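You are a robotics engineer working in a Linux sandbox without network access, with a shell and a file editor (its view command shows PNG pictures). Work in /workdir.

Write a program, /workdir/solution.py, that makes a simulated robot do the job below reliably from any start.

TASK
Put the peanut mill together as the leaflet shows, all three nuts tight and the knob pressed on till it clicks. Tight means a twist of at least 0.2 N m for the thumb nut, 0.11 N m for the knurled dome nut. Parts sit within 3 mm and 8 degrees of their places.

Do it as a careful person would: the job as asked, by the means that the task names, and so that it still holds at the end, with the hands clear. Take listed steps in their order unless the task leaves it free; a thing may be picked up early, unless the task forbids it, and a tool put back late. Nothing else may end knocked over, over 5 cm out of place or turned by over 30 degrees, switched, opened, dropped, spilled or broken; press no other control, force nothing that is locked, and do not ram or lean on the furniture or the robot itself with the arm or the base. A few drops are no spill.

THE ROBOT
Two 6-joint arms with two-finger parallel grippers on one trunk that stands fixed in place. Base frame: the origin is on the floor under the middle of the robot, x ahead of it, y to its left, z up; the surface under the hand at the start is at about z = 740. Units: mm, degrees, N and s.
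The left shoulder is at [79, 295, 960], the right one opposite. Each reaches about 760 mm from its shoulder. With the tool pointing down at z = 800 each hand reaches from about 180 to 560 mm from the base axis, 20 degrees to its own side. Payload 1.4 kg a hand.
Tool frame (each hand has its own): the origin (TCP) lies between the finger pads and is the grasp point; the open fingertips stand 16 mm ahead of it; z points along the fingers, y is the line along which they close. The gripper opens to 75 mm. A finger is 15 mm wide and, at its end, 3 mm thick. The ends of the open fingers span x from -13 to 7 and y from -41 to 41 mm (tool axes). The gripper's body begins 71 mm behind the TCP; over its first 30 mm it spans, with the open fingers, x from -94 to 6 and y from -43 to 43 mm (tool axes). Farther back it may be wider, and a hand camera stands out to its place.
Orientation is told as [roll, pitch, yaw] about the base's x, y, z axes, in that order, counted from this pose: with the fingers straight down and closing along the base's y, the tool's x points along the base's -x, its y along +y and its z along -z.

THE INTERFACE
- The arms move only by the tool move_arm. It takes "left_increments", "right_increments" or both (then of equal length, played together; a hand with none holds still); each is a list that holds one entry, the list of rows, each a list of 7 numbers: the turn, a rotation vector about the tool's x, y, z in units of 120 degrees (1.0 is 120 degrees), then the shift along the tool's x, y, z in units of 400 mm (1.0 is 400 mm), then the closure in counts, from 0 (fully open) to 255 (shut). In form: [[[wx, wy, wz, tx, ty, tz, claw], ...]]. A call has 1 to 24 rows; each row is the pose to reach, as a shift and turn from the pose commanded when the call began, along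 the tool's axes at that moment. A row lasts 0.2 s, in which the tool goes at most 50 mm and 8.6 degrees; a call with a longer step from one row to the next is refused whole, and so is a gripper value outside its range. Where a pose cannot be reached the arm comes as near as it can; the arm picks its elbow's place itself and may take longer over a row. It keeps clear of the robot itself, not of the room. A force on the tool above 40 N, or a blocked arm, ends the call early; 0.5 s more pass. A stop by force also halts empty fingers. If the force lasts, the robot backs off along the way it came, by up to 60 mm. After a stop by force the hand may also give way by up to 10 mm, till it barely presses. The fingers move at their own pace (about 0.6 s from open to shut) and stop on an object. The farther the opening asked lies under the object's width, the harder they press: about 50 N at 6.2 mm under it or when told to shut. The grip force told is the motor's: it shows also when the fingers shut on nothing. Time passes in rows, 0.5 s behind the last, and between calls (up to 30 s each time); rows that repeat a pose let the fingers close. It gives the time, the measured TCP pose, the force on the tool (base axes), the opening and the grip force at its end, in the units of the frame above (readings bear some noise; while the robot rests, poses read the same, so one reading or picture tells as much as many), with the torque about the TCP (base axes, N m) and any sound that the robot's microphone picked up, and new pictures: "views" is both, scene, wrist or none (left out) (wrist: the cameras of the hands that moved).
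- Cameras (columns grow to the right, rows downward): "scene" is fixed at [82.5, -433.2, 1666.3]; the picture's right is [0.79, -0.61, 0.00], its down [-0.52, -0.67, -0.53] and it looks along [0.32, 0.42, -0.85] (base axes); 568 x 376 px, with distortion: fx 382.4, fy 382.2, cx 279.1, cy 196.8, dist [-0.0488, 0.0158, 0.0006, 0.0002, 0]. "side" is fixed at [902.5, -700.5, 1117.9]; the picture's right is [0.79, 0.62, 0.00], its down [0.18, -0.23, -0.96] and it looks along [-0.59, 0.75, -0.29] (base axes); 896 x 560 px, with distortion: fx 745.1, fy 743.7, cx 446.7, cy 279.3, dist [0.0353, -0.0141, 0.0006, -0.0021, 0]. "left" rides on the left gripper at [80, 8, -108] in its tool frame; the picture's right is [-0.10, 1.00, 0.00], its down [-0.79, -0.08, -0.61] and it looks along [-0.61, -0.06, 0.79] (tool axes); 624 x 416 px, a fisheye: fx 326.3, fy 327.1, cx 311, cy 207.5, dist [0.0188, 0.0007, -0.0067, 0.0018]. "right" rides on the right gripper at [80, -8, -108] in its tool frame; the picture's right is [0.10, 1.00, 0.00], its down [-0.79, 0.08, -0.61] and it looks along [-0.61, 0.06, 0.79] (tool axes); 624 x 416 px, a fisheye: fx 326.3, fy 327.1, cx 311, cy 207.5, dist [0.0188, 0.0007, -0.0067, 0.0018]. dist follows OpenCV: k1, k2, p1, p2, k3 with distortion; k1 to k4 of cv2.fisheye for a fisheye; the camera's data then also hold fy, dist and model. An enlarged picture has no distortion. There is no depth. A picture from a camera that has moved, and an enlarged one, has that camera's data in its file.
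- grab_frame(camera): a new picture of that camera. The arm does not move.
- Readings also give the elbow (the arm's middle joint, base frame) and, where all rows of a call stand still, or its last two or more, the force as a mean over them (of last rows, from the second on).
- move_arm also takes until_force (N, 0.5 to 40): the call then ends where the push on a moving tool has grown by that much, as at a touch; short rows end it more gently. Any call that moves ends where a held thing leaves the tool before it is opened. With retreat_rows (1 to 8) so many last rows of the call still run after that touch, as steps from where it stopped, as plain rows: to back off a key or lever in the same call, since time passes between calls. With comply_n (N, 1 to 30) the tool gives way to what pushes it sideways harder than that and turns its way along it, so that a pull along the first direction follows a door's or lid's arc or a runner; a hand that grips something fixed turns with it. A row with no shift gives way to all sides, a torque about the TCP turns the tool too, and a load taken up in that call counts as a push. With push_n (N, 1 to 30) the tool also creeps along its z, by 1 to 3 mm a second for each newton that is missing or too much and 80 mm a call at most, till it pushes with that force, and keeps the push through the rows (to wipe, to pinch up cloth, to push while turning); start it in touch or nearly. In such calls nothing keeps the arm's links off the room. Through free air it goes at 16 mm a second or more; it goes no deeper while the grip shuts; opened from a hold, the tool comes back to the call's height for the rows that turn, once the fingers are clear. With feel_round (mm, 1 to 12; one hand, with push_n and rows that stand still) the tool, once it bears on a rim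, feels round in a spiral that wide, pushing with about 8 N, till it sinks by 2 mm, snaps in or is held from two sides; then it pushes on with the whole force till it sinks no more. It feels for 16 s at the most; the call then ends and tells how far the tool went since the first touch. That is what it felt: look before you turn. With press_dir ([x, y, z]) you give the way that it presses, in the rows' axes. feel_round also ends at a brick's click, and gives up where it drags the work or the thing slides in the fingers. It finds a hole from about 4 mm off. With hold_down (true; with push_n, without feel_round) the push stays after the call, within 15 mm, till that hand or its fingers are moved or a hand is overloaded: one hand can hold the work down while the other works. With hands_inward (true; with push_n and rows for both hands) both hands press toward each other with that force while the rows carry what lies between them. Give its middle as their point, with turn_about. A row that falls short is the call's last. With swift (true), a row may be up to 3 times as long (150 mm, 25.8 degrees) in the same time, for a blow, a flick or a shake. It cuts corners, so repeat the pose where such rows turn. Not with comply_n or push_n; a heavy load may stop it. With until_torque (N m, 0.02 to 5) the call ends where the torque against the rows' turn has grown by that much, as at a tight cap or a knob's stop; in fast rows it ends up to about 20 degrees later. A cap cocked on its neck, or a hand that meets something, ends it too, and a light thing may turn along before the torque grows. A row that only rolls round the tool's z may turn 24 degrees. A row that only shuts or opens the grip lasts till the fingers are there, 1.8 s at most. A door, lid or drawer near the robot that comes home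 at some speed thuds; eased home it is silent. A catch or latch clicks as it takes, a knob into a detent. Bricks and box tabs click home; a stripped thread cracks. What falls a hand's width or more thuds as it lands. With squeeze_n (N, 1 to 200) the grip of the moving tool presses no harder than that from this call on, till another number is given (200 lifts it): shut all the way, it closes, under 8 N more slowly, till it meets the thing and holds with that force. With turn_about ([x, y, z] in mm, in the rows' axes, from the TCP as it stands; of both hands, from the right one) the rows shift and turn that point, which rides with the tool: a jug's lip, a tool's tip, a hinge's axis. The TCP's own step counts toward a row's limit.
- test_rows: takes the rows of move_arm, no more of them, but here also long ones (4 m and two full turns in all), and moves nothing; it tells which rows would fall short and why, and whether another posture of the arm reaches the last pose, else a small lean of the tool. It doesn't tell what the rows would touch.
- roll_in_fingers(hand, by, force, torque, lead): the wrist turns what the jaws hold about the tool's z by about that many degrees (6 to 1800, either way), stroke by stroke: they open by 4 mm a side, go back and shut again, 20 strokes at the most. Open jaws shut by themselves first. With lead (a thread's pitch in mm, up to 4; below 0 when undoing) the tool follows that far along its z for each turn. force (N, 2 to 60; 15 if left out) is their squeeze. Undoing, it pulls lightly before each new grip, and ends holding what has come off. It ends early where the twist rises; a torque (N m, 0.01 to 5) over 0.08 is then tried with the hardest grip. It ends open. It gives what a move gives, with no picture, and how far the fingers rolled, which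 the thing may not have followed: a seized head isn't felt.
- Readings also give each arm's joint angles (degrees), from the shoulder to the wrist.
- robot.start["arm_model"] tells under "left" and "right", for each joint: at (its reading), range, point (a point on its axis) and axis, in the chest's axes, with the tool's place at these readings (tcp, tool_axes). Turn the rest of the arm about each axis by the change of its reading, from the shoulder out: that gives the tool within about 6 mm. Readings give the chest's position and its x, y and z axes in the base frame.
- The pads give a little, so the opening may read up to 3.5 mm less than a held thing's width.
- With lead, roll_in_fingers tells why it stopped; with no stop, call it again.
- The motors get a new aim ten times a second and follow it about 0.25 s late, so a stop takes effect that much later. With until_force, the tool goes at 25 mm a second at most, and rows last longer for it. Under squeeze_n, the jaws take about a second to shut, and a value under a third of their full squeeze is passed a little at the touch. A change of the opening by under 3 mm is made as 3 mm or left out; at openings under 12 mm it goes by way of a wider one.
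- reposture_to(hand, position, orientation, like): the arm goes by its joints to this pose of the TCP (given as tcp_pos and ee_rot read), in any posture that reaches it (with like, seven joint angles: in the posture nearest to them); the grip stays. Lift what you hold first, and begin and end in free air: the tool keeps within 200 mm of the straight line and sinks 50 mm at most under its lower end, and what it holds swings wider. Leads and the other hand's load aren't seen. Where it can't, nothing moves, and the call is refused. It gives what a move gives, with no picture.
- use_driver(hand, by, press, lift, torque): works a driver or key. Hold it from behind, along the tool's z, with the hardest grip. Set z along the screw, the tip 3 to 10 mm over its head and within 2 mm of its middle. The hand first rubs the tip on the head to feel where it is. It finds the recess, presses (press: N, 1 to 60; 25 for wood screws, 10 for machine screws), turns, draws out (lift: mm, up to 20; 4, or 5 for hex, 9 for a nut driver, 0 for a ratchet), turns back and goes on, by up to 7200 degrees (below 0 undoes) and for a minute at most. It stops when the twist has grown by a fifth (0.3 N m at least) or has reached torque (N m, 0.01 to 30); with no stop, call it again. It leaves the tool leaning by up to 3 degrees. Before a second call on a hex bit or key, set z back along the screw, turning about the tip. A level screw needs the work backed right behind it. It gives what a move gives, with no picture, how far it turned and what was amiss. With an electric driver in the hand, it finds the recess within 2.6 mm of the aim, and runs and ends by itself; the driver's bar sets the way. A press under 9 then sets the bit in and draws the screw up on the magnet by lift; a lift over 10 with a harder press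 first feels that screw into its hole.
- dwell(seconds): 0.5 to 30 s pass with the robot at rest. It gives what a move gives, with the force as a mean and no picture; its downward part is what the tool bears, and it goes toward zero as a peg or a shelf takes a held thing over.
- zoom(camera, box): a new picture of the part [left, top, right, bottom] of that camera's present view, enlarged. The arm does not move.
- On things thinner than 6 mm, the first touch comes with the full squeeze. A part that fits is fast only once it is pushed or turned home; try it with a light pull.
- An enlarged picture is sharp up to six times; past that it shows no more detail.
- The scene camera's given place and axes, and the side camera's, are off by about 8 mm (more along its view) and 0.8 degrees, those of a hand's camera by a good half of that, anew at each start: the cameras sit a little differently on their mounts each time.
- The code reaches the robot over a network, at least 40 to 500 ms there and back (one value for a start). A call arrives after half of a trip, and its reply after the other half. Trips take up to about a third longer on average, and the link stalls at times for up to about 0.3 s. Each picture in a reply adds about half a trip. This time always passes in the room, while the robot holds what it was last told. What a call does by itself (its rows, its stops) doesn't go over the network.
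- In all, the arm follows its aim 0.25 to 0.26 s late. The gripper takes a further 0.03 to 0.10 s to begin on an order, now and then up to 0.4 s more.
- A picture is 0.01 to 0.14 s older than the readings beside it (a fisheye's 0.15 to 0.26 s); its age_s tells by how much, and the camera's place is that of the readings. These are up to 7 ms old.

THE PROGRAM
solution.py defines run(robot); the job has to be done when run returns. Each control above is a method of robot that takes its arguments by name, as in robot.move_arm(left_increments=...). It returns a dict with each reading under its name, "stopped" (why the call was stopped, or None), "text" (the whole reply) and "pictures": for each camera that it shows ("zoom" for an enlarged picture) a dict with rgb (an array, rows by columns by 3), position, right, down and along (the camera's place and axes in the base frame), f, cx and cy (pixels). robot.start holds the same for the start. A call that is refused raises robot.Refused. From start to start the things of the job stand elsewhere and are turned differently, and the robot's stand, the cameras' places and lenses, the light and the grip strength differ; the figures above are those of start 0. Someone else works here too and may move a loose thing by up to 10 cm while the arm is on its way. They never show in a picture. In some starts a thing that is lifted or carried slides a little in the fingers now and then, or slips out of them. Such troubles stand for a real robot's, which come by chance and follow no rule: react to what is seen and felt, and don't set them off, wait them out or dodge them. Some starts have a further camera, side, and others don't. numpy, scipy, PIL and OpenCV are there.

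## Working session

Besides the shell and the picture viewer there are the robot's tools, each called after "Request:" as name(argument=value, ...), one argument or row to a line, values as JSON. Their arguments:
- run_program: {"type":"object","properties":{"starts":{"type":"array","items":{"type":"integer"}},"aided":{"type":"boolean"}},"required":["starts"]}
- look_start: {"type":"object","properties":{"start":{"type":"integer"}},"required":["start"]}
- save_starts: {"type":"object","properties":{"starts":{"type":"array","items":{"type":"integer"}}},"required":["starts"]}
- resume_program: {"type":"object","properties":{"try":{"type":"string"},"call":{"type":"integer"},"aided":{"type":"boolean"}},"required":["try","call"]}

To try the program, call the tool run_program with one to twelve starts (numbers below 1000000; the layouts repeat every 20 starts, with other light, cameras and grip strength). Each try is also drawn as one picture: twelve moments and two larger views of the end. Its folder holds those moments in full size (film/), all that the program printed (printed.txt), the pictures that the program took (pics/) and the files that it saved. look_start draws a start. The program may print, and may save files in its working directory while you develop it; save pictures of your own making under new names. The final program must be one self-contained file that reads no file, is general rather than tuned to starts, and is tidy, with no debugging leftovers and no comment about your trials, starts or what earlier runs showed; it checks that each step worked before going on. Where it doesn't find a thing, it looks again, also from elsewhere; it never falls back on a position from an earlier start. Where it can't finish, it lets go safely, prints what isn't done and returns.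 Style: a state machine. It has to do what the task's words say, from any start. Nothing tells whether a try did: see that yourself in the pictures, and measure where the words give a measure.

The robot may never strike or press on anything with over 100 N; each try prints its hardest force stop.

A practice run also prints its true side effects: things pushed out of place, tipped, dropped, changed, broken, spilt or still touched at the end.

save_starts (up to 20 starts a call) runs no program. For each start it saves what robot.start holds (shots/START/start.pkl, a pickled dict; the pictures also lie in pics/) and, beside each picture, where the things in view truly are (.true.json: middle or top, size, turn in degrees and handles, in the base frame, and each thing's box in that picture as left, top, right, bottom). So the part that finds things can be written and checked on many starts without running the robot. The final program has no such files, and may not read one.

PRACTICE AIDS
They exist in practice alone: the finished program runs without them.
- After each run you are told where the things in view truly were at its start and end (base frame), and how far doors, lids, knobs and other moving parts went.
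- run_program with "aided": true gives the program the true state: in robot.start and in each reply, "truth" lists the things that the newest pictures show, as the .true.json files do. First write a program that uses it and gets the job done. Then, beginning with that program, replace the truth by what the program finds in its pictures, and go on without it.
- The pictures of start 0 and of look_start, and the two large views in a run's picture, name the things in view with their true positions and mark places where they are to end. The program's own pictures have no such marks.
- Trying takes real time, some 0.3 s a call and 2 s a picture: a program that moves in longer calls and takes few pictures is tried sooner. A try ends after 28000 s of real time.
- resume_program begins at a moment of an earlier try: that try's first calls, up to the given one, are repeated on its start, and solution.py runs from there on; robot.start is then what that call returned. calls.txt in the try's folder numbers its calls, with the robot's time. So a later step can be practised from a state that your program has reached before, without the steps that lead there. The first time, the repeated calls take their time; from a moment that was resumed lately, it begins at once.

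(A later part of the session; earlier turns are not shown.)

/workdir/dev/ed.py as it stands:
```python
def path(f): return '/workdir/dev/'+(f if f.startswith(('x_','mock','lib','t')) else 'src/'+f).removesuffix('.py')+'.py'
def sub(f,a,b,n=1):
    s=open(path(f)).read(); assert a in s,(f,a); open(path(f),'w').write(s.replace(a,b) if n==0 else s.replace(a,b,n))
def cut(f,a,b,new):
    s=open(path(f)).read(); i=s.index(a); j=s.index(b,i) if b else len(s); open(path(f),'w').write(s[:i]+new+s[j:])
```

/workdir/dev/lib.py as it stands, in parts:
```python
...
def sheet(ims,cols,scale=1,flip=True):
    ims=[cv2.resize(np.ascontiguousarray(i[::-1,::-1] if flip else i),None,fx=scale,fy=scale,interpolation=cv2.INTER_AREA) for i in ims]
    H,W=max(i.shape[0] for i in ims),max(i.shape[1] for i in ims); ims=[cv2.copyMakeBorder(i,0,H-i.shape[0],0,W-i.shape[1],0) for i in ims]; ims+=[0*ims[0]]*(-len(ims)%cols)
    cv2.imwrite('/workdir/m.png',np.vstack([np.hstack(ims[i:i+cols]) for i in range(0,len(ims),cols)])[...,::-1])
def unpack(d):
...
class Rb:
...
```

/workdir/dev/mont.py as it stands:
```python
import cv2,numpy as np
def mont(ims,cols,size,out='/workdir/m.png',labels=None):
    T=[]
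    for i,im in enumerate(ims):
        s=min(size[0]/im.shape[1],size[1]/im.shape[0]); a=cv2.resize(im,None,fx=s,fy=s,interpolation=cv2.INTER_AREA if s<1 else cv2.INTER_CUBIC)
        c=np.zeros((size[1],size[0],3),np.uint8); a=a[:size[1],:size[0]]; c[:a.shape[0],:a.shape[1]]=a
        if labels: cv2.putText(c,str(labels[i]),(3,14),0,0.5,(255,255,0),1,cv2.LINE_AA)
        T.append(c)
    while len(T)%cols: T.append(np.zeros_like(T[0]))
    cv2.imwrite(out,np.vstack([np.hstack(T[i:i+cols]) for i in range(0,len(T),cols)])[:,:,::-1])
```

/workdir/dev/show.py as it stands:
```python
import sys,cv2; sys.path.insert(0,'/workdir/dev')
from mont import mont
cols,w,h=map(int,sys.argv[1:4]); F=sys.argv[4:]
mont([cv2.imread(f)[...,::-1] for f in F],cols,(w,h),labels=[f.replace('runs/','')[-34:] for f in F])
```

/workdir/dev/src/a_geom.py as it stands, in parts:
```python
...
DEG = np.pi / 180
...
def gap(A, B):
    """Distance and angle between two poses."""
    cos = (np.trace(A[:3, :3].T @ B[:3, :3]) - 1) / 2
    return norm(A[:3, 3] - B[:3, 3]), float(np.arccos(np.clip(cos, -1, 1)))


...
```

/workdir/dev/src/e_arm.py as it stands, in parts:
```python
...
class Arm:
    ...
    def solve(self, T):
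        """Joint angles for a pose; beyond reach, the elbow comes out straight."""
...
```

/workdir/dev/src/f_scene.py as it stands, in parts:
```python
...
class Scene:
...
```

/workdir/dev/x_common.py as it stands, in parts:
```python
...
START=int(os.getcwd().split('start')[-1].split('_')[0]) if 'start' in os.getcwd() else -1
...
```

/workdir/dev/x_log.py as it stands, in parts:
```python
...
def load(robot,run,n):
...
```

Request:
run_program(
  starts=[60,61,62,65,66,69,73,74,75,77],
  aided=true,
)

```text
start 60: the program ran to its end; ended at 1140 s after 826 calls; force stops 0; side effects: pm seal is still touched; picture: runs/023_start60/film.png
truly, at the start (base frame, mm): mill stand middle [440.0, -6.0, 798.0], turned 48.0 degrees; catch cup middle [404.0, 483.0, 767.0], turned -3.0 degrees; mill deck middle [560.0, 325.0, 761.0], turned -90.0 degrees; burr ring middle [475.0, 253.0, 759.0], turned -90.0 degrees; burr shaft middle [480.0, 320.0, 809.0], turned -90.0 degrees; feed auger middle [338.0, 299.0, 764.0], turned -79.0 degrees; seal ring middle [375.0, 387.0, 760.0], turned -90.0 degrees; mill hopper middle [557.0, -314.0, 774.0], turned 66.0 degrees; hopper lid middle [439.0, -218.0, 761.0], turned -88.0 degrees; crank spacer middle [331.0, -261.0, 760.0], turned -88.0 degrees; mill crank middle [384.0, -399.0, 752.0], turned -2.0 degrees; thumb nut middle [431.0, 325.0, 756.0], turned -33.0 degrees; thumb nut middle [334.0, -163.0, 752.0], turned 99.0 degrees; knurled dome nut middle [432.0, -338.0, 758.0], turned 89.0 degrees; crank knob middle [408.0, -290.0, 768.0], turned -97.0 degrees; crank board middle [436.0, -278.0, 749.0], turned -88.0 degrees
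truly, at the end (base frame, mm): mill stand middle [424.0, -10.0, 798.0], turned 86.0 degrees; catch cup middle [425.0, -10.0, 778.0], turned -96.0 degrees; mill deck middle [424.0, -11.0, 822.0], turned -94.0 degrees; burr ring middle [425.0, -11.0, 830.0], turned 176.0 degrees; burr shaft middle [425.0, -11.0, 870.0], turned -123.0 degrees; feed auger middle [425.0, -11.0, 853.0], turned -41.0 degrees; seal ring middle [427.0, -13.0, 940.0], turned -71.0 degrees; mill hopper middle [557.0, -314.0, 774.0], turned 66.0 degrees; hopper lid middle [439.0, -218.0, 761.0], turned -88.0 degrees; crank spacer middle [331.0, -261.0, 760.0], turned -88.0 degrees; mill crank middle [384.0, -399.0, 752.0], turned -2.0 degrees; thumb nut middle [431.0, 325.0, 756.0], turned -33.0 degrees; thumb nut middle [334.0, -163.0, 752.0], turned 99.0 degrees; knurled dome nut middle [432.0, -338.0, 758.0], turned 89.0 degrees; crank knob middle [408.0, -290.0, 768.0], turned -97.0 degrees; crank board middle [436.0, -278.0, 749.0], turned -88.0 degrees
189 FIND: not found: crank
261 PICK: the cup is not where it was
429 INSERT: the deck does not go onto its seat
629 PICK: the left arm stopped: stopped in row 4 (left hand): the held thing left the tool; the commanded pose is now the measured one
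719 INSERT: the seal does not go onto its seat
823 INSERT: the seal does not go onto its seat
826 SET_DOWN: the left arm stopped: stopped in row 4 (left hand): the held thing left the tool; the commanded pose is now the measured one
calls 826 cpu 142

start 61: the program ran to its end; ended at 1219 s after 835 calls; force stops 0; side effects: pm seal is still touched; picture: runs/023_start61/film.png
truly, at the start (base frame, mm): mill stand middle [482.0, 93.0, 798.0], turned -134.0 degrees; catch cup middle [508.0, 520.0, 767.0], turned -15.0 degrees; mill deck middle [610.0, 375.0, 761.0], turned -90.0 degrees; burr ring middle [478.0, 342.0, 759.0], turned -108.0 degrees; burr shaft middle [530.0, 370.0, 809.0], turned -90.0 degrees; feed auger middle [405.0, 315.0, 764.0], turned 28.0 degrees; seal ring middle [425.0, 437.0, 760.0], turned -90.0 degrees; mill hopper middle [607.0, -225.0, 774.0], turned -90.0 degrees; hopper lid middle [488.0, -186.0, 761.0], turned -132.0 degrees; crank spacer middle [405.0, -205.0, 760.0], turned -90.0 degrees; mill crank middle [418.0, -283.0, 760.0], turned 41.0 degrees; thumb nut middle [487.0, 276.0, 756.0], turned 169.0 degrees; thumb nut middle [376.0, -136.0, 756.0], turned 78.0 degrees; knurled dome nut middle [607.0, -409.0, 749.0], turned 89.0 degrees; crank knob middle [558.0, -368.0, 759.0], turned -44.0 degrees; crank board middle [510.0, -225.0, 749.0], turned -90.0 degrees
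truly, at the end (base frame, mm): mill stand middle [409.0, 47.0, 798.0], turned -97.0 degrees; catch cup middle [410.0, 47.0, 778.0], turned -39.0 degrees; mill deck middle [409.0, 48.0, 822.0], turned -97.0 degrees; burr ring middle [409.0, 47.0, 830.0], turned -158.0 degrees; burr shaft middle [409.0, 47.0, 870.0], turned -126.0 degrees; feed auger middle [409.0, 47.0, 853.0], turned 48.0 degrees; seal ring middle [414.0, 42.0, 937.0], turned -63.0 degrees; mill hopper middle [607.0, -225.0, 774.0], turned -90.0 degrees; hopper lid middle [488.0, -186.0, 761.0], turned -132.0 degrees; crank spacer middle [405.0, -205.0, 760.0], turned -90.0 degrees; mill crank middle [418.0, -283.0, 760.0], turned 41.0 degrees; thumb nut middle [487.0, 276.0, 756.0], turned 169.0 degrees; thumb nut middle [376.0, -136.0, 756.0], turned 78.0 degrees; knurled dome nut middle [607.0, -409.0, 749.0], turned 89.0 degrees; crank knob middle [558.0, -368.0, 759.0], turned -44.0 degrees; crank board middle [510.0, -225.0, 749.0], turned -90.0 degrees
233 INSERT: no free way for the left arm
238 INSERT: no free way for the left arm
243 INSERT: no free way for the left arm
640 INSERT: the seal does not go onto its seat
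740 INSERT: the seal does not go onto its seat
832 INSERT: the seal does not go onto its seat
835 SET_DOWN: the left arm stopped: stopped in row 4 (left hand): the held thing left the tool; the commanded pose is now the measured one
calls 835 cpu 131

start 62: the program ran to its end; ended at 1363 s after 946 calls; force stops 0; side effects: pm auger is still touched; picture: runs/023_start62/film.png
truly, at the start (base frame, mm): mill stand middle [587.0, -16.0, 798.0], turned -97.0 degrees; catch cup middle [526.0, 450.0, 767.0], turned 56.0 degrees; mill deck middle [726.0, 266.0, 761.0], turned 108.0 degrees; burr ring middle [459.0, 268.0, 756.0], turned 149.0 degrees; burr shaft middle [630.0, 270.0, 809.0], turned -90.0 degrees; feed auger middle [568.0, 133.0, 750.0], turned 5.0 degrees; seal ring middle [525.0, 337.0, 760.0], turned -90.0 degrees; mill hopper middle [749.0, -388.0, 774.0], turned -55.0 degrees; hopper lid middle [601.0, -238.0, 761.0], turned -26.0 degrees; crank spacer middle [505.0, -305.0, 760.0], turned -90.0 degrees; mill crank middle [508.0, -453.0, 758.0], turned -125.0 degrees; thumb nut middle [575.0, 257.0, 756.0], turned -176.0 degrees; thumb nut middle [494.0, -241.0, 756.0], turned -45.0 degrees; knurled dome nut middle [619.0, -448.0, 753.0], turned 10.0 degrees; crank knob middle [555.0, -379.0, 768.0], turned 77.0 degrees; crank board middle [610.0, -325.0, 749.0], turned -90.0 degrees
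truly, at the end (base frame, mm): mill stand middle [511.0, -8.0, 798.0], turned -91.0 degrees; catch cup middle [511.0, -9.0, 778.0], turned 25.0 degrees; mill deck middle [511.0, -9.0, 822.0], turned 89.0 degrees; burr ring middle [511.0, -9.0, 830.0], turned -158.0 degrees; burr shaft middle [508.0, -23.0, 873.0], turned -114.0 degrees; feed auger middle [527.0, 43.0, 906.0], turned -73.0 degrees; seal ring middle [525.0, 337.0, 760.0], turned -90.0 degrees; mill hopper middle [749.0, -388.0, 774.0], turned -55.0 degrees; hopper lid middle [601.0, -238.0, 761.0], turned -26.0 degrees; crank spacer middle [505.0, -305.0, 760.0], turned -90.0 degrees; mill crank middle [508.0, -453.0, 758.0], turned -125.0 degrees; thumb nut middle [575.0, 257.0, 756.0], turned -176.0 degrees; thumb nut middle [494.0, -241.0, 756.0], turned -45.0 degrees; knurled dome nut middle [619.0, -448.0, 753.0], turned 10.0 degrees; crank knob middle [555.0, -379.0, 768.0], turned 77.0 degrees; burr board middle [610.0, 275.0, 749.0], turned -90.0 degrees
267 INSERT: no free way for the left arm
604 INSERT: the auger does not go onto its seat
745 INSERT: the auger does not go onto its seat
909 INSERT: the auger does not go onto its seat
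946 INSERT: the left arm stopped: out of reach
calls 946 cpu 155

start 65: the program ran to its end; ended at 1316 s after 983 calls; force stops 0; side effects: pm shaft is still touched; pm auger is still touched; picture: runs/023_start65/film.png
truly, at the start (base frame, mm): mill stand middle [578.0, -9.0, 798.0], turned -4.0 degrees; catch cup middle [551.0, 422.0, 767.0], turned -158.0 degrees; mill deck middle [681.0, 219.0, 761.0], turned -67.0 degrees; burr ring middle [567.0, 159.0, 757.0], turned -111.0 degrees; burr shaft middle [580.0, 270.0, 809.0], turned -90.0 degrees; feed auger middle [529.0, 254.0, 764.0], turned 106.0 degrees; seal ring middle [475.0, 337.0, 760.0], turned -90.0 degrees; mill hopper middle [657.0, -325.0, 774.0], turned -90.0 degrees; hopper lid middle [565.0, -265.0, 761.0], turned -90.0 degrees; crank spacer middle [455.0, -305.0, 760.0], turned -90.0 degrees; mill crank middle [563.0, -487.0, 751.0], turned -58.0 degrees; thumb nut middle [454.0, 224.0, 756.0], turned 58.0 degrees; thumb nut middle [440.0, -207.0, 751.0], turned 13.0 degrees; knurled dome nut middle [573.0, -361.0, 758.0], turned -180.0 degrees; crank knob middle [493.0, -513.0, 759.0], turned 8.0 degrees; crank board middle [560.0, -325.0, 749.0], turned -90.0 degrees
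truly, at the end (base frame, mm): mill stand middle [451.0, -26.0, 798.0], turned -80.0 degrees; catch cup middle [452.0, -27.0, 778.0], turned 141.0 degrees; mill deck middle [450.0, -26.0, 822.0], turned -80.0 degrees; burr ring middle [450.0, -25.0, 830.0], turned -90.0 degrees; burr shaft middle [438.0, -18.0, 872.0], turned -113.0 degrees; feed auger middle [456.0, -27.0, 865.0], turned 40.0 degrees; seal ring middle [475.0, 337.0, 760.0], turned -90.0 degrees; mill hopper middle [657.0, -325.0, 774.0], turned -90.0 degrees; hopper lid middle [565.0, -265.0, 761.0], turned -90.0 degrees; crank spacer middle [455.0, -305.0, 760.0], turned -90.0 degrees; mill crank middle [563.0, -487.0, 751.0], turned -58.0 degrees; thumb nut middle [454.0, 224.0, 756.0], turned 58.0 degrees; thumb nut middle [440.0, -207.0, 751.0], turned 13.0 degrees; knurled dome nut middle [573.0, -361.0, 758.0], turned -180.0 degrees; crank knob middle [493.0, -513.0, 759.0], turned 8.0 degrees; burr board middle [560.0, 275.0, 749.0], turned -90.0 degrees
338 PICK: the ring is not where it was
555 INSERT: the auger does not go onto its seat
658 INSERT: the auger does not go onto its seat
799 INSERT: the auger does not go onto its seat
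983 INSERT: the auger does not go onto its seat
calls 983 cpu 142

start 66: the program ran to its end; ended at 1432 s after 801 calls; force stops 0; side effects: none; picture: runs/023_start66/film.png
truly, at the start (base frame, mm): mill stand middle [478.0, -16.0, 798.0], turned -19.0 degrees; catch cup middle [605.0, 452.0, 767.0], turned 5.0 degrees; mill deck middle [610.0, 275.0, 761.0], turned -90.0 degrees; burr ring middle [525.0, 203.0, 759.0], turned -90.0 degrees; burr shaft middle [530.0, 270.0, 809.0], turned -90.0 degrees; feed auger middle [459.0, 169.0, 764.0], turned 172.0 degrees; seal ring middle [425.0, 337.0, 760.0], turned -90.0 degrees; mill hopper middle [638.0, -362.0, 774.0], turned 120.0 degrees; hopper lid middle [487.0, -278.0, 761.0], turned 127.0 degrees; crank spacer middle [405.0, -305.0, 760.0], turned -90.0 degrees; mill crank middle [436.0, -415.0, 760.0], turned 127.0 degrees; thumb nut middle [484.0, 259.0, 756.0], turned 172.0 degrees; thumb nut middle [415.0, -250.0, 756.0], turned -90.0 degrees; knurled dome nut middle [528.0, -414.0, 758.0], turned -116.0 degrees; crank knob middle [596.0, -486.0, 759.0], turned -167.0 degrees; crank board middle [510.0, -325.0, 749.0], turned -90.0 degrees
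truly, at the end (base frame, mm): mill stand middle [416.0, -30.0, 798.0], turned -83.0 degrees; catch cup middle [416.0, -29.0, 778.0], turned -63.0 degrees; mill deck middle [415.0, -29.0, 822.0], turned -83.0 degrees; burr ring middle [415.0, -29.0, 830.0], turned -172.0 degrees; burr shaft middle [416.0, -30.0, 870.0], turned -128.0 degrees; feed auger middle [416.0, -29.0, 853.0], turned 151.0 degrees; seal ring middle [415.0, -29.0, 832.0], turned -87.0 degrees; mill hopper middle [638.0, -362.0, 774.0], turned 120.0 degrees; hopper lid middle [487.0, -278.0, 761.0], turned 127.0 degrees; crank spacer middle [405.0, -305.0, 760.0], turned -90.0 degrees; mill crank middle [436.0, -415.0, 760.0], turned 127.0 degrees; thumb nut middle [484.0, 259.0, 756.0], turned 172.0 degrees; thumb nut middle [415.0, -250.0, 756.0], turned -90.0 degrees; knurled dome nut middle [528.0, -414.0, 758.0], turned -116.0 degrees; crank knob middle [596.0, -486.0, 759.0], turned -167.0 degrees; crank board middle [510.0, -325.0, 749.0], turned -90.0 degrees
341 PICK: the ring is not where it was
673 INSERT: the seal does not go onto its seat
735 INSERT: the seal does not go onto its seat
798 INSERT: the seal does not go onto its seat
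801 SET_DOWN: the left arm stopped: stopped in row 5 (left hand): the held thing left the tool; the commanded pose is now the measured one
calls 801 cpu 148

start 69: the program ran to its end; ended at 1358 s after 988 calls; force stops 0; side effects: none; picture: runs/023_start69/film.png
truly, at the start (base frame, mm): mill stand middle [573.0, -28.0, 798.0], turned 46.0 degrees; catch cup middle [572.0, 402.0, 772.0], turned 44.0 degrees; mill deck middle [660.0, 275.0, 761.0], turned -90.0 degrees; burr ring middle [478.0, 241.0, 759.0], turned 140.0 degrees; burr shaft middle [580.0, 270.0, 809.0], turned -90.0 degrees; feed auger middle [424.0, 225.0, 764.0], turned -92.0 degrees; seal ring middle [475.0, 337.0, 760.0], turned -90.0 degrees; mill hopper middle [690.0, -350.0, 774.0], turned -51.0 degrees; hopper lid middle [565.0, -265.0, 761.0], turned -90.0 degrees; crank spacer middle [455.0, -305.0, 760.0], turned -90.0 degrees; mill crank middle [479.0, -374.0, 760.0], turned 173.0 degrees; thumb nut middle [523.0, 187.0, 756.0], turned -179.0 degrees; thumb nut middle [560.0, -205.0, 750.0], turned -87.0 degrees; knurled dome nut middle [517.0, -494.0, 749.0], turned -101.0 degrees; crank knob middle [575.0, -340.0, 768.0], turned -90.0 degrees; crank board middle [560.0, -325.0, 749.0], turned -90.0 degrees
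truly, at the end (base frame, mm): mill stand middle [450.0, -10.0, 798.0], turned 85.0 degrees; catch cup middle [451.0, -10.0, 778.0], turned 10.0 degrees; mill deck middle [450.0, -9.0, 822.0], turned -95.0 degrees; burr ring middle [451.0, -10.0, 830.0], turned 107.0 degrees; burr shaft middle [451.0, -10.0, 871.0], turned -126.0 degrees; feed auger middle [450.0, -10.0, 853.0], turned -55.0 degrees; seal ring middle [454.0, -2.0, 855.0], turned -19.0 degrees; mill hopper middle [690.0, -350.0, 774.0], turned -51.0 degrees; hopper lid middle [565.0, -265.0, 761.0], turned -90.0 degrees; crank spacer middle [455.0, -305.0, 760.0], turned -90.0 degrees; mill crank middle [479.0, -374.0, 760.0], turned 173.0 degrees; thumb nut middle [521.0, 187.0, 756.0], turned 179.0 degrees; thumb nut middle [560.0, -205.0, 750.0], turned -87.0 degrees; knurled dome nut middle [517.0, -494.0, 749.0], turned -101.0 degrees; crank knob middle [575.0, -340.0, 768.0], turned -90.0 degrees; crank board middle [560.0, -325.0, 749.0], turned -90.0 degrees
414 INSERT: the deck does not go onto its seat
814 INSERT: the seal does not go onto its seat
902 INSERT: the seal does not go onto its seat
986 INSERT: the seal does not go onto its seat
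988 SET_DOWN: the left arm stopped: stopped in row 24 (left hand): the held thing left the tool; the commanded pose is now the measured one
calls 988 cpu 150

start 73: the program ran to its end; ended at 876 s after 571 calls; force stops 0; side effects: none; picture: runs/023_start73/film.png
truly, at the start (base frame, mm): mill stand middle [427.0, -1.0, 798.0], turned -16.0 degrees; catch cup middle [395.0, 497.0, 767.0], turned 24.0 degrees; mill deck middle [564.0, 280.0, 761.0], turned -101.0 degrees; burr ring middle [389.0, 317.0, 759.0], turned -111.0 degrees; burr shaft middle [477.0, 324.0, 809.0], turned -89.0 degrees; feed auger middle [357.0, 189.0, 750.0], turned 1.0 degrees; seal ring middle [371.0, 389.0, 760.0], turned -89.0 degrees; mill hopper middle [557.0, -275.0, 774.0], turned -90.0 degrees; hopper lid middle [451.0, -167.0, 761.0], turned 176.0 degrees; crank spacer middle [355.0, -255.0, 760.0], turned -90.0 degrees; mill crank middle [528.0, -413.0, 751.0], turned 28.0 degrees; thumb nut middle [308.0, 295.0, 751.0], turned 20.0 degrees; thumb nut middle [327.0, -205.0, 756.0], turned 87.0 degrees; knurled dome nut middle [429.0, -424.0, 749.0], turned -77.0 degrees; crank knob middle [447.0, -314.0, 768.0], turned 123.0 degrees; crank board middle [460.0, -275.0, 749.0], turned -90.0 degrees
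truly, at the end (base frame, mm): mill stand middle [429.0, 2.0, 798.0], turned -83.0 degrees; catch cup middle [430.0, 2.0, 778.0], turned -49.0 degrees; mill deck middle [429.0, 1.0, 822.0], turned -83.0 degrees; burr ring middle [428.0, 0.0, 830.0], turned 142.0 degrees; burr shaft middle [422.0, -7.0, 872.0], turned -140.0 degrees; feed auger middle [424.0, -5.0, 856.0], turned -112.0 degrees; seal ring middle [370.0, 388.0, 760.0], turned -90.0 degrees; mill hopper middle [557.0, -275.0, 774.0], turned -90.0 degrees; hopper lid middle [451.0, -167.0, 761.0], turned 176.0 degrees; crank spacer middle [355.0, -255.0, 760.0], turned -90.0 degrees; mill crank middle [528.0, -413.0, 751.0], turned 28.0 degrees; thumb nut middle [308.0, 295.0, 751.0], turned 20.0 degrees; thumb nut middle [327.0, -205.0, 756.0], turned 87.0 degrees; knurled dome nut middle [429.0, -424.0, 749.0], turned -77.0 degrees; crank knob middle [447.0, -314.0, 768.0], turned 123.0 degrees; burr board middle [457.0, 328.0, 749.0], turned -89.0 degrees
558 CHECK: the seal does not sit in its place
563 PICK: no hand can take the seal
567 PICK: no hand can take the seal
571 PICK: no hand can take the seal
calls 571 cpu 132

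start 74: the program ran to its end; ended at 1330 s after 782 calls; force stops 1, the hardest at 40 N; side effects: pm seal is still touched; picture: runs/023_start74/film.png
truly, at the start (base frame, mm): mill stand middle [474.0, -214.0, 798.0], turned 4.0 degrees; catch cup middle [445.0, 253.0, 776.0], turned 97.0 degrees; mill deck middle [562.0, 129.0, 761.0], turned 103.0 degrees; burr ring middle [475.0, 103.0, 759.0], turned -90.0 degrees; burr shaft middle [480.0, 170.0, 809.0], turned -90.0 degrees; feed auger middle [420.0, 74.0, 764.0], turned 11.0 degrees; seal ring middle [375.0, 237.0, 760.0], turned -90.0 degrees; mill hopper middle [557.0, -425.0, 774.0], turned -90.0 degrees; hopper lid middle [422.0, -340.0, 761.0], turned 170.0 degrees; crank spacer middle [355.0, -405.0, 760.0], turned -90.0 degrees; mill crank middle [474.0, -432.0, 760.0], turned 96.0 degrees; thumb nut middle [312.0, 248.0, 751.0], turned 53.0 degrees; thumb nut middle [311.0, -331.0, 751.0], turned -38.0 degrees; knurled dome nut middle [388.0, -590.0, 749.0], turned 160.0 degrees; crank knob middle [458.0, -510.0, 768.0], turned -102.0 degrees; crank board middle [460.0, -425.0, 749.0], turned -90.0 degrees
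truly, at the end (base frame, mm): mill stand middle [412.0, -99.0, 798.0], turned -86.0 degrees; catch cup middle [412.0, -100.0, 778.0], turned 4.0 degrees; mill deck middle [412.0, -99.0, 822.0], turned 94.0 degrees; burr ring middle [412.0, -100.0, 830.0], turned -175.0 degrees; burr shaft middle [412.0, -100.0, 870.0], turned -139.0 degrees; feed auger middle [413.0, -99.0, 853.0], turned -9.0 degrees; seal ring middle [405.0, 327.0, 929.0], turned -167.0 degrees; mill hopper middle [557.0, -425.0, 774.0], turned -90.0 degrees; hopper lid middle [422.0, -340.0, 761.0], turned 170.0 degrees; crank spacer middle [355.0, -405.0, 760.0], turned -90.0 degrees; mill crank middle [474.0, -432.0, 760.0], turned 96.0 degrees; thumb nut middle [311.0, 249.0, 751.0], turned 54.0 degrees; thumb nut middle [311.0, -331.0, 751.0], turned -38.0 degrees; knurled dome nut middle [388.0, -590.0, 749.0], turned 160.0 degrees; crank knob middle [458.0, -510.0, 768.0], turned -102.0 degrees; burr board middle [460.0, 175.0, 749.0], turned -90.0 degrees
546 PICK: the left arm stopped: stopped in row 2 (left hand): the force on the tool passed its limit at 40 N (the readings are from after the stop); the commanded pose is now the measured one
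680 INSERT: the seal does not go onto its seat
777 INSERT: the seal does not go onto its seat
782 SET_DOWN: the left arm stopped: out of reach
calls 782 cpu 139

start 75: the program ran to its end; ended at 7 s after 5 calls; force stops 0; side effects: none; picture: runs/023_start75/film.png
truly, at the start (base frame, mm): mill stand middle [566.0, 26.0, 798.0], turned 178.0 degrees; catch cup middle [426.0, 479.0, 767.0], turned -117.0 degrees; mill deck middle [660.0, 325.0, 761.0], turned -90.0 degrees; burr ring middle [525.0, 279.0, 759.0], turned 179.0 degrees; burr shaft middle [580.0, 320.0, 809.0], turned -90.0 degrees; feed auger middle [445.0, 297.0, 764.0], turned 8.0 degrees; seal ring middle [475.0, 387.0, 760.0], turned -90.0 degrees; mill hopper middle [675.0, -301.0, 774.0], turned -98.0 degrees; hopper lid middle [465.0, -168.0, 761.0], turned -81.0 degrees; crank spacer middle [455.0, -255.0, 760.0], turned -90.0 degrees; mill crank middle [500.0, -321.0, 769.0], turned -90.0 degrees; thumb nut middle [428.0, 248.0, 756.0], turned -148.0 degrees; thumb nut middle [442.0, -371.0, 756.0], turned 31.0 degrees; knurled dome nut middle [651.0, -467.0, 749.0], turned -159.0 degrees; crank knob middle [595.0, -416.0, 759.0], turned -40.0 degrees; burr board middle [560.0, 325.0, 749.0], turned -90.0 degrees
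truly, at the end (base frame, mm): mill stand middle [566.0, 26.0, 798.0], turned 178.0 degrees; catch cup middle [426.0, 479.0, 767.0], turned -117.0 degrees; mill deck middle [660.0, 325.0, 761.0], turned -90.0 degrees; burr ring middle [525.0, 279.0, 759.0], turned 179.0 degrees; burr shaft middle [580.0, 320.0, 809.0], turned -90.0 degrees; feed auger middle [445.0, 297.0, 764.0], turned 8.0 degrees; seal ring middle [475.0, 387.0, 760.0], turned -90.0 degrees; mill hopper middle [675.0, -301.0, 774.0], turned -98.0 degrees; hopper lid middle [465.0, -168.0, 761.0], turned -81.0 degrees; crank spacer middle [455.0, -255.0, 760.0], turned -90.0 degrees; mill crank middle [500.0, -321.0, 769.0], turned -90.0 degrees; thumb nut middle [428.0, 248.0, 756.0], turned -148.0 degrees; thumb nut middle [442.0, -371.0, 756.0], turned 31.0 degrees; knurled dome nut middle [651.0, -467.0, 749.0], turned -159.0 degrees; crank knob middle [595.0, -416.0, 759.0], turned -40.0 degrees; crank board middle [560.0, -275.0, 749.0], turned -90.0 degrees
2 CALIBRATE: no free way for the left arm
3 CALIBRATE: no free way for the left arm
4 CALIBRATE: no free way for the left arm
5 CALIBRATE: no free way for the left arm
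calls 5 cpu 1

start 77: the program ran to its end; ended at 1204 s after 799 calls; force stops 0; side effects: none; picture: runs/023_start77/film.png
truly, at the start (base frame, mm): mill stand middle [636.0, -50.0, 798.0], turned -134.0 degrees; catch cup middle [568.0, 432.0, 767.0], turned -99.0 degrees; mill deck middle [660.0, 275.0, 761.0], turned -90.0 degrees; burr ring middle [541.0, 206.0, 759.0], turned -17.0 degrees; burr shaft middle [580.0, 270.0, 809.0], turned -90.0 degrees; feed auger middle [411.0, 382.0, 755.0], turned -96.0 degrees; seal ring middle [475.0, 337.0, 760.0], turned -90.0 degrees; mill hopper middle [694.0, -361.0, 774.0], turned -123.0 degrees; hopper lid middle [565.0, -265.0, 761.0], turned -90.0 degrees; crank spacer middle [455.0, -305.0, 760.0], turned -90.0 degrees; mill crank middle [500.0, -371.0, 769.0], turned -90.0 degrees; thumb nut middle [424.0, 254.0, 756.0], turned -5.0 degrees; thumb nut middle [496.0, -258.0, 756.0], turned 156.0 degrees; knurled dome nut middle [573.0, -491.0, 749.0], turned 152.0 degrees; crank knob middle [542.0, -386.0, 768.0], turned -95.0 degrees; burr board middle [560.0, 275.0, 749.0], turned -90.0 degrees
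truly, at the end (base frame, mm): mill stand middle [456.0, -6.0, 798.0], turned -96.0 degrees; catch cup middle [457.0, -7.0, 778.0], turned -117.0 degrees; mill deck middle [456.0, -5.0, 822.0], turned -96.0 degrees; burr ring middle [455.0, -6.0, 830.0], turned -41.0 degrees; burr shaft middle [456.0, -6.0, 870.0], turned -129.0 degrees; feed auger middle [456.0, -6.0, 853.0], turned -108.0 degrees; seal ring middle [458.0, -8.0, 839.0], turned -130.0 degrees; mill hopper middle [694.0, -361.0, 774.0], turned -123.0 degrees; hopper lid middle [565.0, -265.0, 761.0], turned -90.0 degrees; crank spacer middle [455.0, -305.0, 760.0], turned -90.0 degrees; mill crank middle [500.0, -371.0, 769.0], turned -90.0 degrees; thumb nut middle [424.0, 254.0, 756.0], turned -5.0 degrees; thumb nut middle [496.0, -258.0, 756.0], turned 156.0 degrees; knurled dome nut middle [573.0, -491.0, 749.0], turned 152.0 degrees; crank knob middle [542.0, -386.0, 768.0], turned -95.0 degrees; crank board middle [560.0, -325.0, 749.0], turned -90.0 degrees
295 INSERT: no free way for the left arm
463 PICK: the fingers did not close on the auger
646 INSERT: the seal does not go onto its seat
724 INSERT: the seal does not go onto its seat
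796 INSERT: the seal does not go onto its seat
799 SET_DOWN: the left arm stopped: stopped in row 5 (left hand): the held thing left the tool; the commanded pose is now the measured one
calls 799 cpu 141
```

```bash
cd /workdir; cd runs; awk '$2>=505 && $2<=680' 023_start66/notes.log | cut -c1-230 | sed 's/  */ /g' | head -40
```

```text
# 505 gauge sta.85 cup.85 dec.93 rin.89 bias [0.6 0.1 0.1] 0.3
# 505 seated shaft True 0.76 [-0.04 0.17 0.44] [0.07 0.21] [415, -29, 870] yaw -127 tilt 0 z [810, 931]
# 505 == FASTEN shaft t 938 cpu 123
# 505 DONE shaft [415, -29, 870] yaw -127 tilt 0 z [810, 931]
# 505 == PICK auger t 938 cpu 123
# 505 plan auger left score 10.7 open 36.4 tilt 30 q [-18. 31. 120. -3. 3. 4.] rest 0.0 
# 509 close auger 0.96 [450.35 173.7 764.06] [459, 169, 764] yaw 172 tilt 0 z [749, 779]
# 514 grip auger 19.6
# 515 == INSERT auger t 961 cpu 124
# 521 stand 0.83 [410.48 -27.69] lean 0 yaw 98 | [416, -30, 798] yaw -83 tilt 0 z [740, 856]
# 525 gauge sta.89 cup.85 dec.82 rin.80 sha.79 aug.78 bias [ 0.2 0.5 -0.2] 0.4 rel [ 1.3 -1.72 115.24] lean [-1.81 3.86] yaw -12.2 [416, -29, 970] yaw 152 tilt 1 z [955, 985]
# 531 gauge sta.90 dec.84 sha.88 aug.93 bias [ 0.4 -0. 0.2] 0.0 rel [-1.01 1.42 95.97] lean [ 1.3 -1.17] yaw -11.6 [415, -27, 949] yaw 152 tilt 5 z [933, 965]
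# 535 gauge sta.90 dec.83 sha.88 aug.94 bias [ 0.2 -0.2 -0.2] 0.1 rel [ 0.11 0.12 96.75] lean [-0.35 -0.57] yaw -11.3 [416, -29, 950] yaw 152 tilt 4 z [934, 966]
# 558 == CHECK auger t 1041 cpu 127
# 560 gauge sta.91 cup.97 dec.96 rin.96 sha.95 bias [-0.1 0.6 0.1] 0.2
# 560 seated auger True 0.92 [-0.3 -0.09 -0.73] [0.53 1.36] [415, -29, 853] yaw 151 tilt 0 z [838, 868]
# 560 == FASTEN auger t 1041 cpu 128
# 560 DONE auger [415, -29, 853] yaw 151 tilt 0 z [838, 868]
# 560 == PICK seal t 1041 cpu 128
# 560 plan seal left score 9.8 open 70.3 tilt 35 q [ 13. 25. 132. -5. 24. 40.] rest 3 
# 565 close seal 0.99 [418.9 339.27 759.73] [425, 337, 760] yaw -90 tilt 0 z [758, 762]
# 572 grip seal 35.2
# 573 == INSERT seal t 1072 cpu 131
# 579 stand 0.84 [410.35 -27.45] lean 0 yaw 98 | [416, -30, 798] yaw -83 tilt 0 z [740, 856]
# 584 gauge sta.80 cup.85 dec.90 rin.80 sha.73 aug.71 sea.84 bias [ 0.2 0.2 -0.1] 0.4 rel [ -1.28 0.21 125.81] lean [-0.1 -0.42] yaw 41.4 [414, -28, 958] yaw -96 tilt 0 z [956, 960]
# 589 gauge sta.78 cup.96 dec.97 rin.95 sha.98 aug.91 sea.92 bias [-0.4 -0.4 0. ] 0.3 rel [-0.43 -1.33 14.4 ] lean [-0.66 0.1 ] yaw 40.8 [415, -30, 846] yaw -96 tilt 1 z [844, 849]
# 594 gauge sta.73 cup.96 dec.97 rin.94 sha.95 aug.91 sea.92 bias [-0.6 -0.4 0.3] 0.3 rel [ 0.02 -0.31 12.71] lean [0.12 0.13] yaw 40.9 [415, -29, 845] yaw -96 tilt 1 z [842, 847]
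# 602 gauge sta.74 cup.91 dec.97 rin.95 sha.93 aug.92 sea.92 bias [-0.2 -0.2 -0.3] 0.2 rel [ 1.16 0.49 14.47] lean [ 0.16 -0.16] yaw 40.4 [416, -28, 846] yaw -95 tilt 1 z [844, 849]
# 608 gauge sta.80 cup.88 dec.98 rin.94 sha.95 aug.92 sea.92 bias [0.3 0. 0.1] 0.3 rel [ 0.34 1.82 13.71] lean [-0.22 -0.23] yaw 40.3 [416, -27, 846] yaw -94 tilt 0 z [843, 848]
# 614 gauge sta.84 cup.93 dec.97 rin.94 sha.92 aug.93 sea.93 bias [0.3 0.1 0.1] 0.4 rel [ 0.35 0.12 14.89] lean [-0.19 -0.14] yaw 40.6 [415, -29, 847] yaw -93 tilt 0 z [845, 849]
# 625 gauge sta.85 cup.92 dec.97 rin.96 sha.91 aug.92 sea.93 bias [ 0.2 0.1 -0.3] 0.4 rel [ 0.89 -0.59 13.73] lean [-0.27 -0.13] yaw 40.6 [416, -29, 846] yaw -92 tilt 0 z [844, 848]
# 634 gauge sta.75 cup.90 dec.97 rin.96 sha.90 aug.93 sea.92 bias [-1.1 -0.5 0.1] 0.1 rel [-0.89 -1.35 16.72] lean [-0.2 -0.16] yaw 40.6 [414, -30, 849] yaw -91 tilt 0 z [846, 851]
# 640 gauge sta.78 cup.92 dec.97 rin.96 sha.84 aug.92 sea.93 bias [-0.4 0.1 -0. ] 0.1 rel [ 2. -0.4 18.75] lean [-0.27 0.06] yaw 40.4 [417, -29, 851] yaw -90 tilt 0 z [849, 853]
# 644 gauge sta.79 cup.91 dec.97 rin.97 sha.87 aug.91 sea.93 bias [0.3 0.6 0.2] 0.2 rel [ 1.68 1.08 18.14] lean [-0.15 -0.08] yaw 40.8 [417, -28, 850] yaw -89 tilt 0 z [848, 852]
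# 656 gauge sta.85 cup.95 dec.97 rin.95 sha.88 aug.92 sea.92 bias [-0.4 -0.4 -0.2] 0.5 rel [-0.35 -0.9 13.84] lean [-0.07 -0.02] yaw 40.5 [415, -30, 846] yaw -88 tilt 0 z [843, 848]
# 668 gauge sta.87 cup.93 dec.98 rin.95 sha.91 aug.92 sea.94 bias [-0.5 -0.4 -0.2] 0.4 rel [ 0.11 -0.12 14.13] lean [-0.07 -0.09] yaw 40.8 [415, -29, 846] yaw -87 tilt 0 z [844, 848]
# 673 TROUBLE the seal does not go onto its seat
# 673 == RECOVER seal t 1226 cpu 139
# 674 == INSERT seal t 1228 cpu 139
# 676 gauge sta.82 cup.86 dec.88 rin.87 sha.75 aug.74 sea.82 bias [-0.2 -0.2 -0.3] 0.3 rel [ 3.34 -1.61 10.95] lean [-0.32 0.02] yaw 39.3 [419, -31, 843] yaw -86 tilt 0 z [841, 845]
```

```bash
cd /workdir/runs; cat > ../dev/cl.sh <<'E'
#!/bin/bash
# cl.sh RUN START FROM TO [n] : calls (or notes only)
f=/workdir/runs/0$1_start$2/calls.log
if [ "$5" = n ]; then awk -v a=$3 -v b=$4 '$1=="#" && $2>=a && $2<=b' $f | grep -v " stand 0\|FASTEN\| DONE \|== CHECK\|== INSERT" | sed -E 's/gauge .* ([a-z]{3}[.0-9]+) bias \[[^]]*\] [0-9.]+/g \1/'
else awk -v a=$3 -v b=$4 '$1!="#" && $1>=a && $1<=b' $f; fi | sed -E 's/  */ /g; s/\[ /[/g; s/, /,/g; s/; the commanded pose is now the measured one//g' | cut -c1-200
E
chmod +x ../dev/cl.sh; ../dev/cl.sh 23 66 571 601; ls 023_start66/*seal*.jpg | head -5; cd ../dev; python3 show.py 1 1250 624 ../runs/023_start66/0594_seal.jpg
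```

```text
571 1067.5 l pick>settle>line 2 [424.4,341.4,774.9] [2.2,-37.0,-33.8] F [0.1,-0.8,0.7] M [0.01,-0.02,0.01] 70.8 0.1 
572 1069.1 l pick>grip_on>jaws 2 squeeze_n=200.0 [424.5,341.9,774.9] [2.5,-37.0,-33.9] F [0.8,0.1,-0.3] M [0.0,0.03,0.02] 35.2 2.2 
573 1071.6 l pick>pick>line 8 [423.4,341.0,804.4] [2.1,-36.8,-33.7] F [0.3,-0.1,-1.1] M [0.03,0.01,0.03] 35.0 2.0 
574 1074.3 r look_from>travel>sweep 9 [282.3,-161.8,974.0] [0.5,-33.7,45.7] F [2.0,-0.7,1.1] M [-0.01,0.07,0.01] 74.8 0.0 
575 1075.7 r hover>locate_stand>glance seconds=0.5 [282.3,-161.9,974.0] [0.5,-33.7,45.6] F [1.3,-0.1,0.3] M [-0.01,-0.01,-0.01] 74.8 0.0 
577 1078.4 r look_from>travel>sweep 5 [328.6,-167.9,994.0] [-0.3,-26.2,60.2] F [-0.7,0.9,0.0] M [-0.06,-0.01,-0.09] 74.8 0.1 
578 1079.8 r hover>locate_stand>glance seconds=0.5 [328.5,-168.1,994.0] [-0.3,-26.2,60.2] F [-1.6,0.2,-0.8] M [-0.02,-0.01,-0.03] 74.8 0.1 
580 1086.8 l hover>travel>sweep 24 [452.3,85.8,1012.5] [0.7,-35.3,-38.4] F [-2.0,1.2,-1.2] M [0.01,0.04,-0.06] 35.0 1.9 
581 1089.7 l hover>travel>sweep 10 [410.9,-31.4,974.5] [-1.1,-37.2,-39.2] F [0.6,0.4,0.8] M [-0.01,0.07,-0.03] 35.0 2.1 
582 1092.2 r look_from>travel>sweep 8 [328.3,-136.1,941.0] [0.5,-48.4,52.7] F [2.5,0.4,0.7] M [-0.03,0.01,0.04] 74.8 0.0 
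585 1095.7 l run>settle>line 2 [411.0,-31.3,965.6] [-1.3,-37.4,-39.1] F [-3.6,3.6,-3.0] M [-0.01,-0.05,0.01] 35.0 2.5 
586 1099.4 l align>settle>line 14 [412.8,-34.5,867.2] [-1.3,-37.8,-39.2] F [0.4,0.3,0.6] M [0.0,0.03,0.02] 52.0 56.7 
587 1100.7 l align>settle>line 2 [412.3,-33.8,862.7] [-1.5,-37.4,-39.1] F [0.0,-0.1,-0.4] M [0.05,-0.02,0.01] 52.0 56.7 
590 1103.4 l align>settle>line 2 [412.2,-32.5,861.4] [-1.7,-36.8,-38.5] F [-1.9,0.0,-0.5] M [-0.02,-0.02,-0.02] 52.0 57.1 
591 1104.7 l align>settle>line 2 [412.2,-32.5,861.4] [-1.7,-36.8,-38.5] F [-1.6,-0.1,-0.5] M [0.0,-0.04,-0.05] 52.0 56.8 
592 1106.1 l align>settle>line 2 [412.9,-32.4,860.7] [-2.1,-36.6,-37.9] F [-1.3,2.4,2.0] M [0.1,0.01,-0.01] 52.0 56.7 
595 1109.5 l run>lower>line 5 [413.4,-32.3,858.7] [-1.8,-36.6,-37.5] F [-1.2,0.6,1.8] M [-0.01,0.02,-0.03] 52.0 56.6 
596 1111.4 l run>lower>line 5 [414.8,-33.4,858.7] [-1.9,-37.0,-37.4] F [-1.6,0.7,0.3] M [0.03,0.02,-0.06] 52.0 56.7 
597 1113.3 l run>lower>line 5 [416.9,-35.4,859.0] [-2.0,-38.0,-37.3] F [1.1,-0.5,2.9] M [0.03,0.04,-0.03] 52.0 57.1 
598 1115.2 l align>settle>line 5 [409.6,-28.8,859.0] [-1.7,-35.2,-37.4] F [-1.4,0.8,-0.5] M [-0.07,0.0,-0.05] 52.0 57.0 
599 1116.4 l align>settle>line 2 [411.8,-30.1,861.0] [-1.7,-35.7,-37.4] F [-0.6,-0.1,-0.1] M [-0.01,-0.03,0.03] 52.0 57.1 
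600 1117.8 l align>settle>line 2 [413.6,-32.2,863.3] [-1.7,-36.4,-37.5] F [2.5,-2.6,-0.7] M [0.01,0.04,0.03] 52.0 56.9 
023_start66/0565_pre_seal.jpg
023_start66/0584_seal.jpg
023_start66/0589_seal.jpg
023_start66/0594_seal.jpg
023_start66/0602_seal.jpg
```

View /workdir/runs/023_start66/0594_seal.jpg

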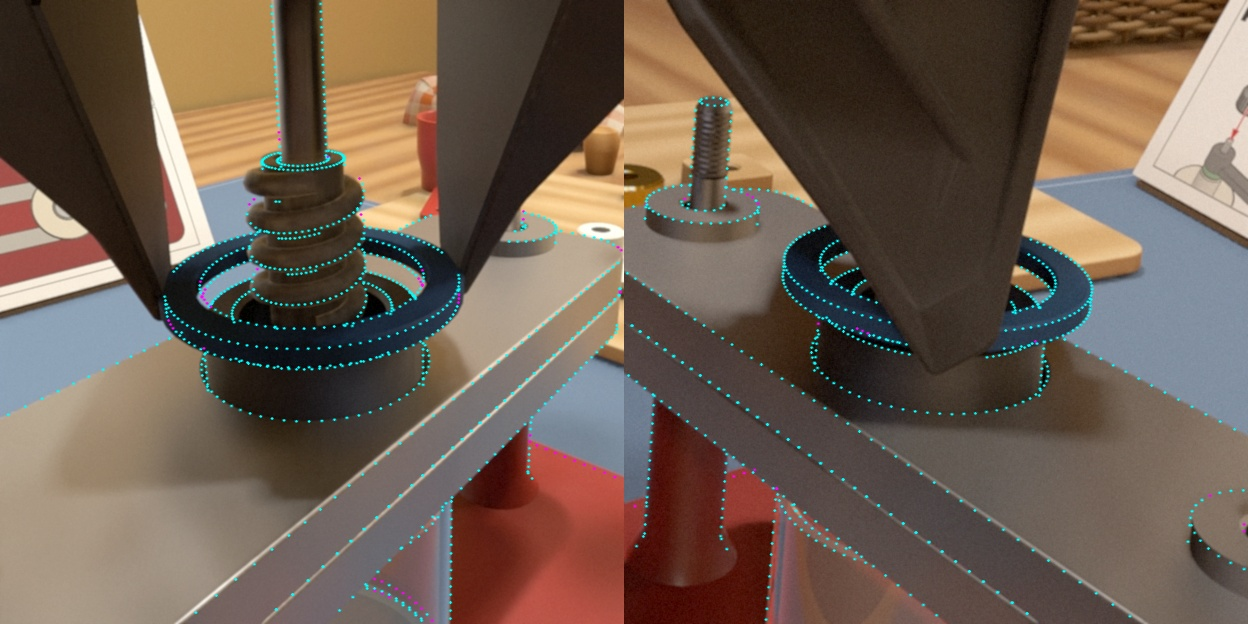

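```bash
cd /workdir/runs; ls */data*.pkl 2>/dev/null | head; sed -n 585,590p 023_start66/calls.txt | cut -c1-300; grep -n "data" ../dev/x_seq.py ../dev/t1[3-8].py | head; for d in 023_start*; do echo -n "$d "; for k in cup deck ring shaft auger seal; do echo -n "$k:$(ls $d | grep -c "^[0-9]*_$k.jpg") "; done; echo; done
```

```text
013_start1/data.pkl
013_start15/data.pkl
013_start6/data.pkl
013_start9/data.pkl
014_start6/data.pkl
015_start1/data.pkl
016_start1/data.pkl
017_start1/data.pkl
019_start1/data.pkl
585 1095.7 s move_arm
586 1099.4 s move_arm
587 1100.7 s move_arm
588 1101.1 s zoom
589 1101.6 s zoom
590 1103.4 s move_arm
../dev/x_seq.py:53:  pickle.dump(TAP.data,open('data.pkl','wb'))
../dev/t14.py:7:    D=pickle.load(open(f'/workdir/runs/013_start{run}/data.pkl','rb')); X=[];Y=[]
023_start60 cup:4 deck:17 ring:4 shaft:3 auger:4 seal:27 
023_start61 cup:4 deck:11 ring:4 shaft:5 auger:3 seal:41 
023_start62 cup:3 deck:10 ring:5 shaft:3 auger:53 seal:0 
023_start65 cup:3 deck:5 ring:3 shaft:2 auger:66 seal:0 
023_start66 cup:3 deck:2 ring:5 shaft:7 auger:3 seal:27 
023_start69 cup:7 deck:21 ring:5 shaft:15 auger:4 seal:43 
023_start73 cup:2 deck:5 ring:8 shaft:2 auger:4 seal:7 
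023_start74 cup:4 deck:4 ring:7 shaft:4 auger:4 seal:23 
023_start75 cup:0 deck:0 ring:0 shaft:0 auger:0 seal:0 
023_start77 cup:7 deck:3 ring:6 shaft:5 auger:3 seal:30 
```

```bash
cd /workdir/dev; cat > t25.py <<'E'
from lib import *
import matplotlib; matplotlib.use('Agg'); import matplotlib.pyplot as plt
sc=Scene(Rb()); A={a.name:a for a in sc.arms}; X=[]
for f in glob.glob('/workdir/runs/013*/data.pkl'):
    last={}
    for n,h,C,R,F,M in pickle.load(open(f,'rb')):
        qc,q=A[h].solve(C),A[h].solve(R)
        if h in last and gap(C,last[h][2])[0]<12: X.append(np.r_[[qc-last[h][0],q-last[h][1],qc-q,last[h][0]-last[h][1]]]/DEG)
        last[h]=qc,q,C
X=np.array(X); fig,ax=plt.subplots(2,6,figsize=(18,7))
for j in range(6):
    ax[0,j].plot(X[:,0,j],X[:,1,j],'.',ms=3); ax[0,j].set_xlim(-1,1); ax[0,j].set_ylim(-1,1); ax[0,j].grid()
    ax[1,j].plot(X[:,1,j],X[:,2,j],'.',ms=3); ax[1,j].set_xlim(-1,1); ax[1,j].set_ylim(-1.2,1.2); ax[1,j].grid()
plt.tight_layout(); plt.savefig('/workdir/m.png',dpi=90)
E
python3 t25.py && echo ok
```

```text
Traceback (most recent call last):
  File "/workdir/dev/t25.py", line 2, in <module>
    import matplotlib; matplotlib.use('Agg'); import matplotlib.pyplot as plt
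    ^^^^^^^^^^^^^^^^^
ModuleNotFoundError: No module named 'matplotlib'
```

```bash
cd /workdir/dev; cat >> lib.py <<'E'
def scatter(x,y,lx,ly,S=260):
    im=np.full((S,S,3),255,np.uint8)
    for k in range(5): im[min(k*S//4,S-1)]=im[:,min(k*S//4,S-1)]=100 if k%2==0 else 210
    for a,b in zip(x,y): cv2.circle(im,(int((a/lx+1)*S/2),int((1-b/ly)*S/2)),1,(0,0,200),-1)
    return im
E
python3 - <<'E'
from ed import *
sub('t25',"import matplotlib; matplotlib.use('Agg'); import matplotlib.pyplot as plt\n","")
cut('t25',"X=np.array(X)",None,"X=np.array(X); sheet([scatter(X[:,0,j],X[:,1,j],1,1) for j in range(6)]+[scatter(X[:,1,j],X[:,2,j],1,1) for j in range(6)],6,flip=False)\n")
E
python3 t25.py && echo ok
```

```text
ok
```

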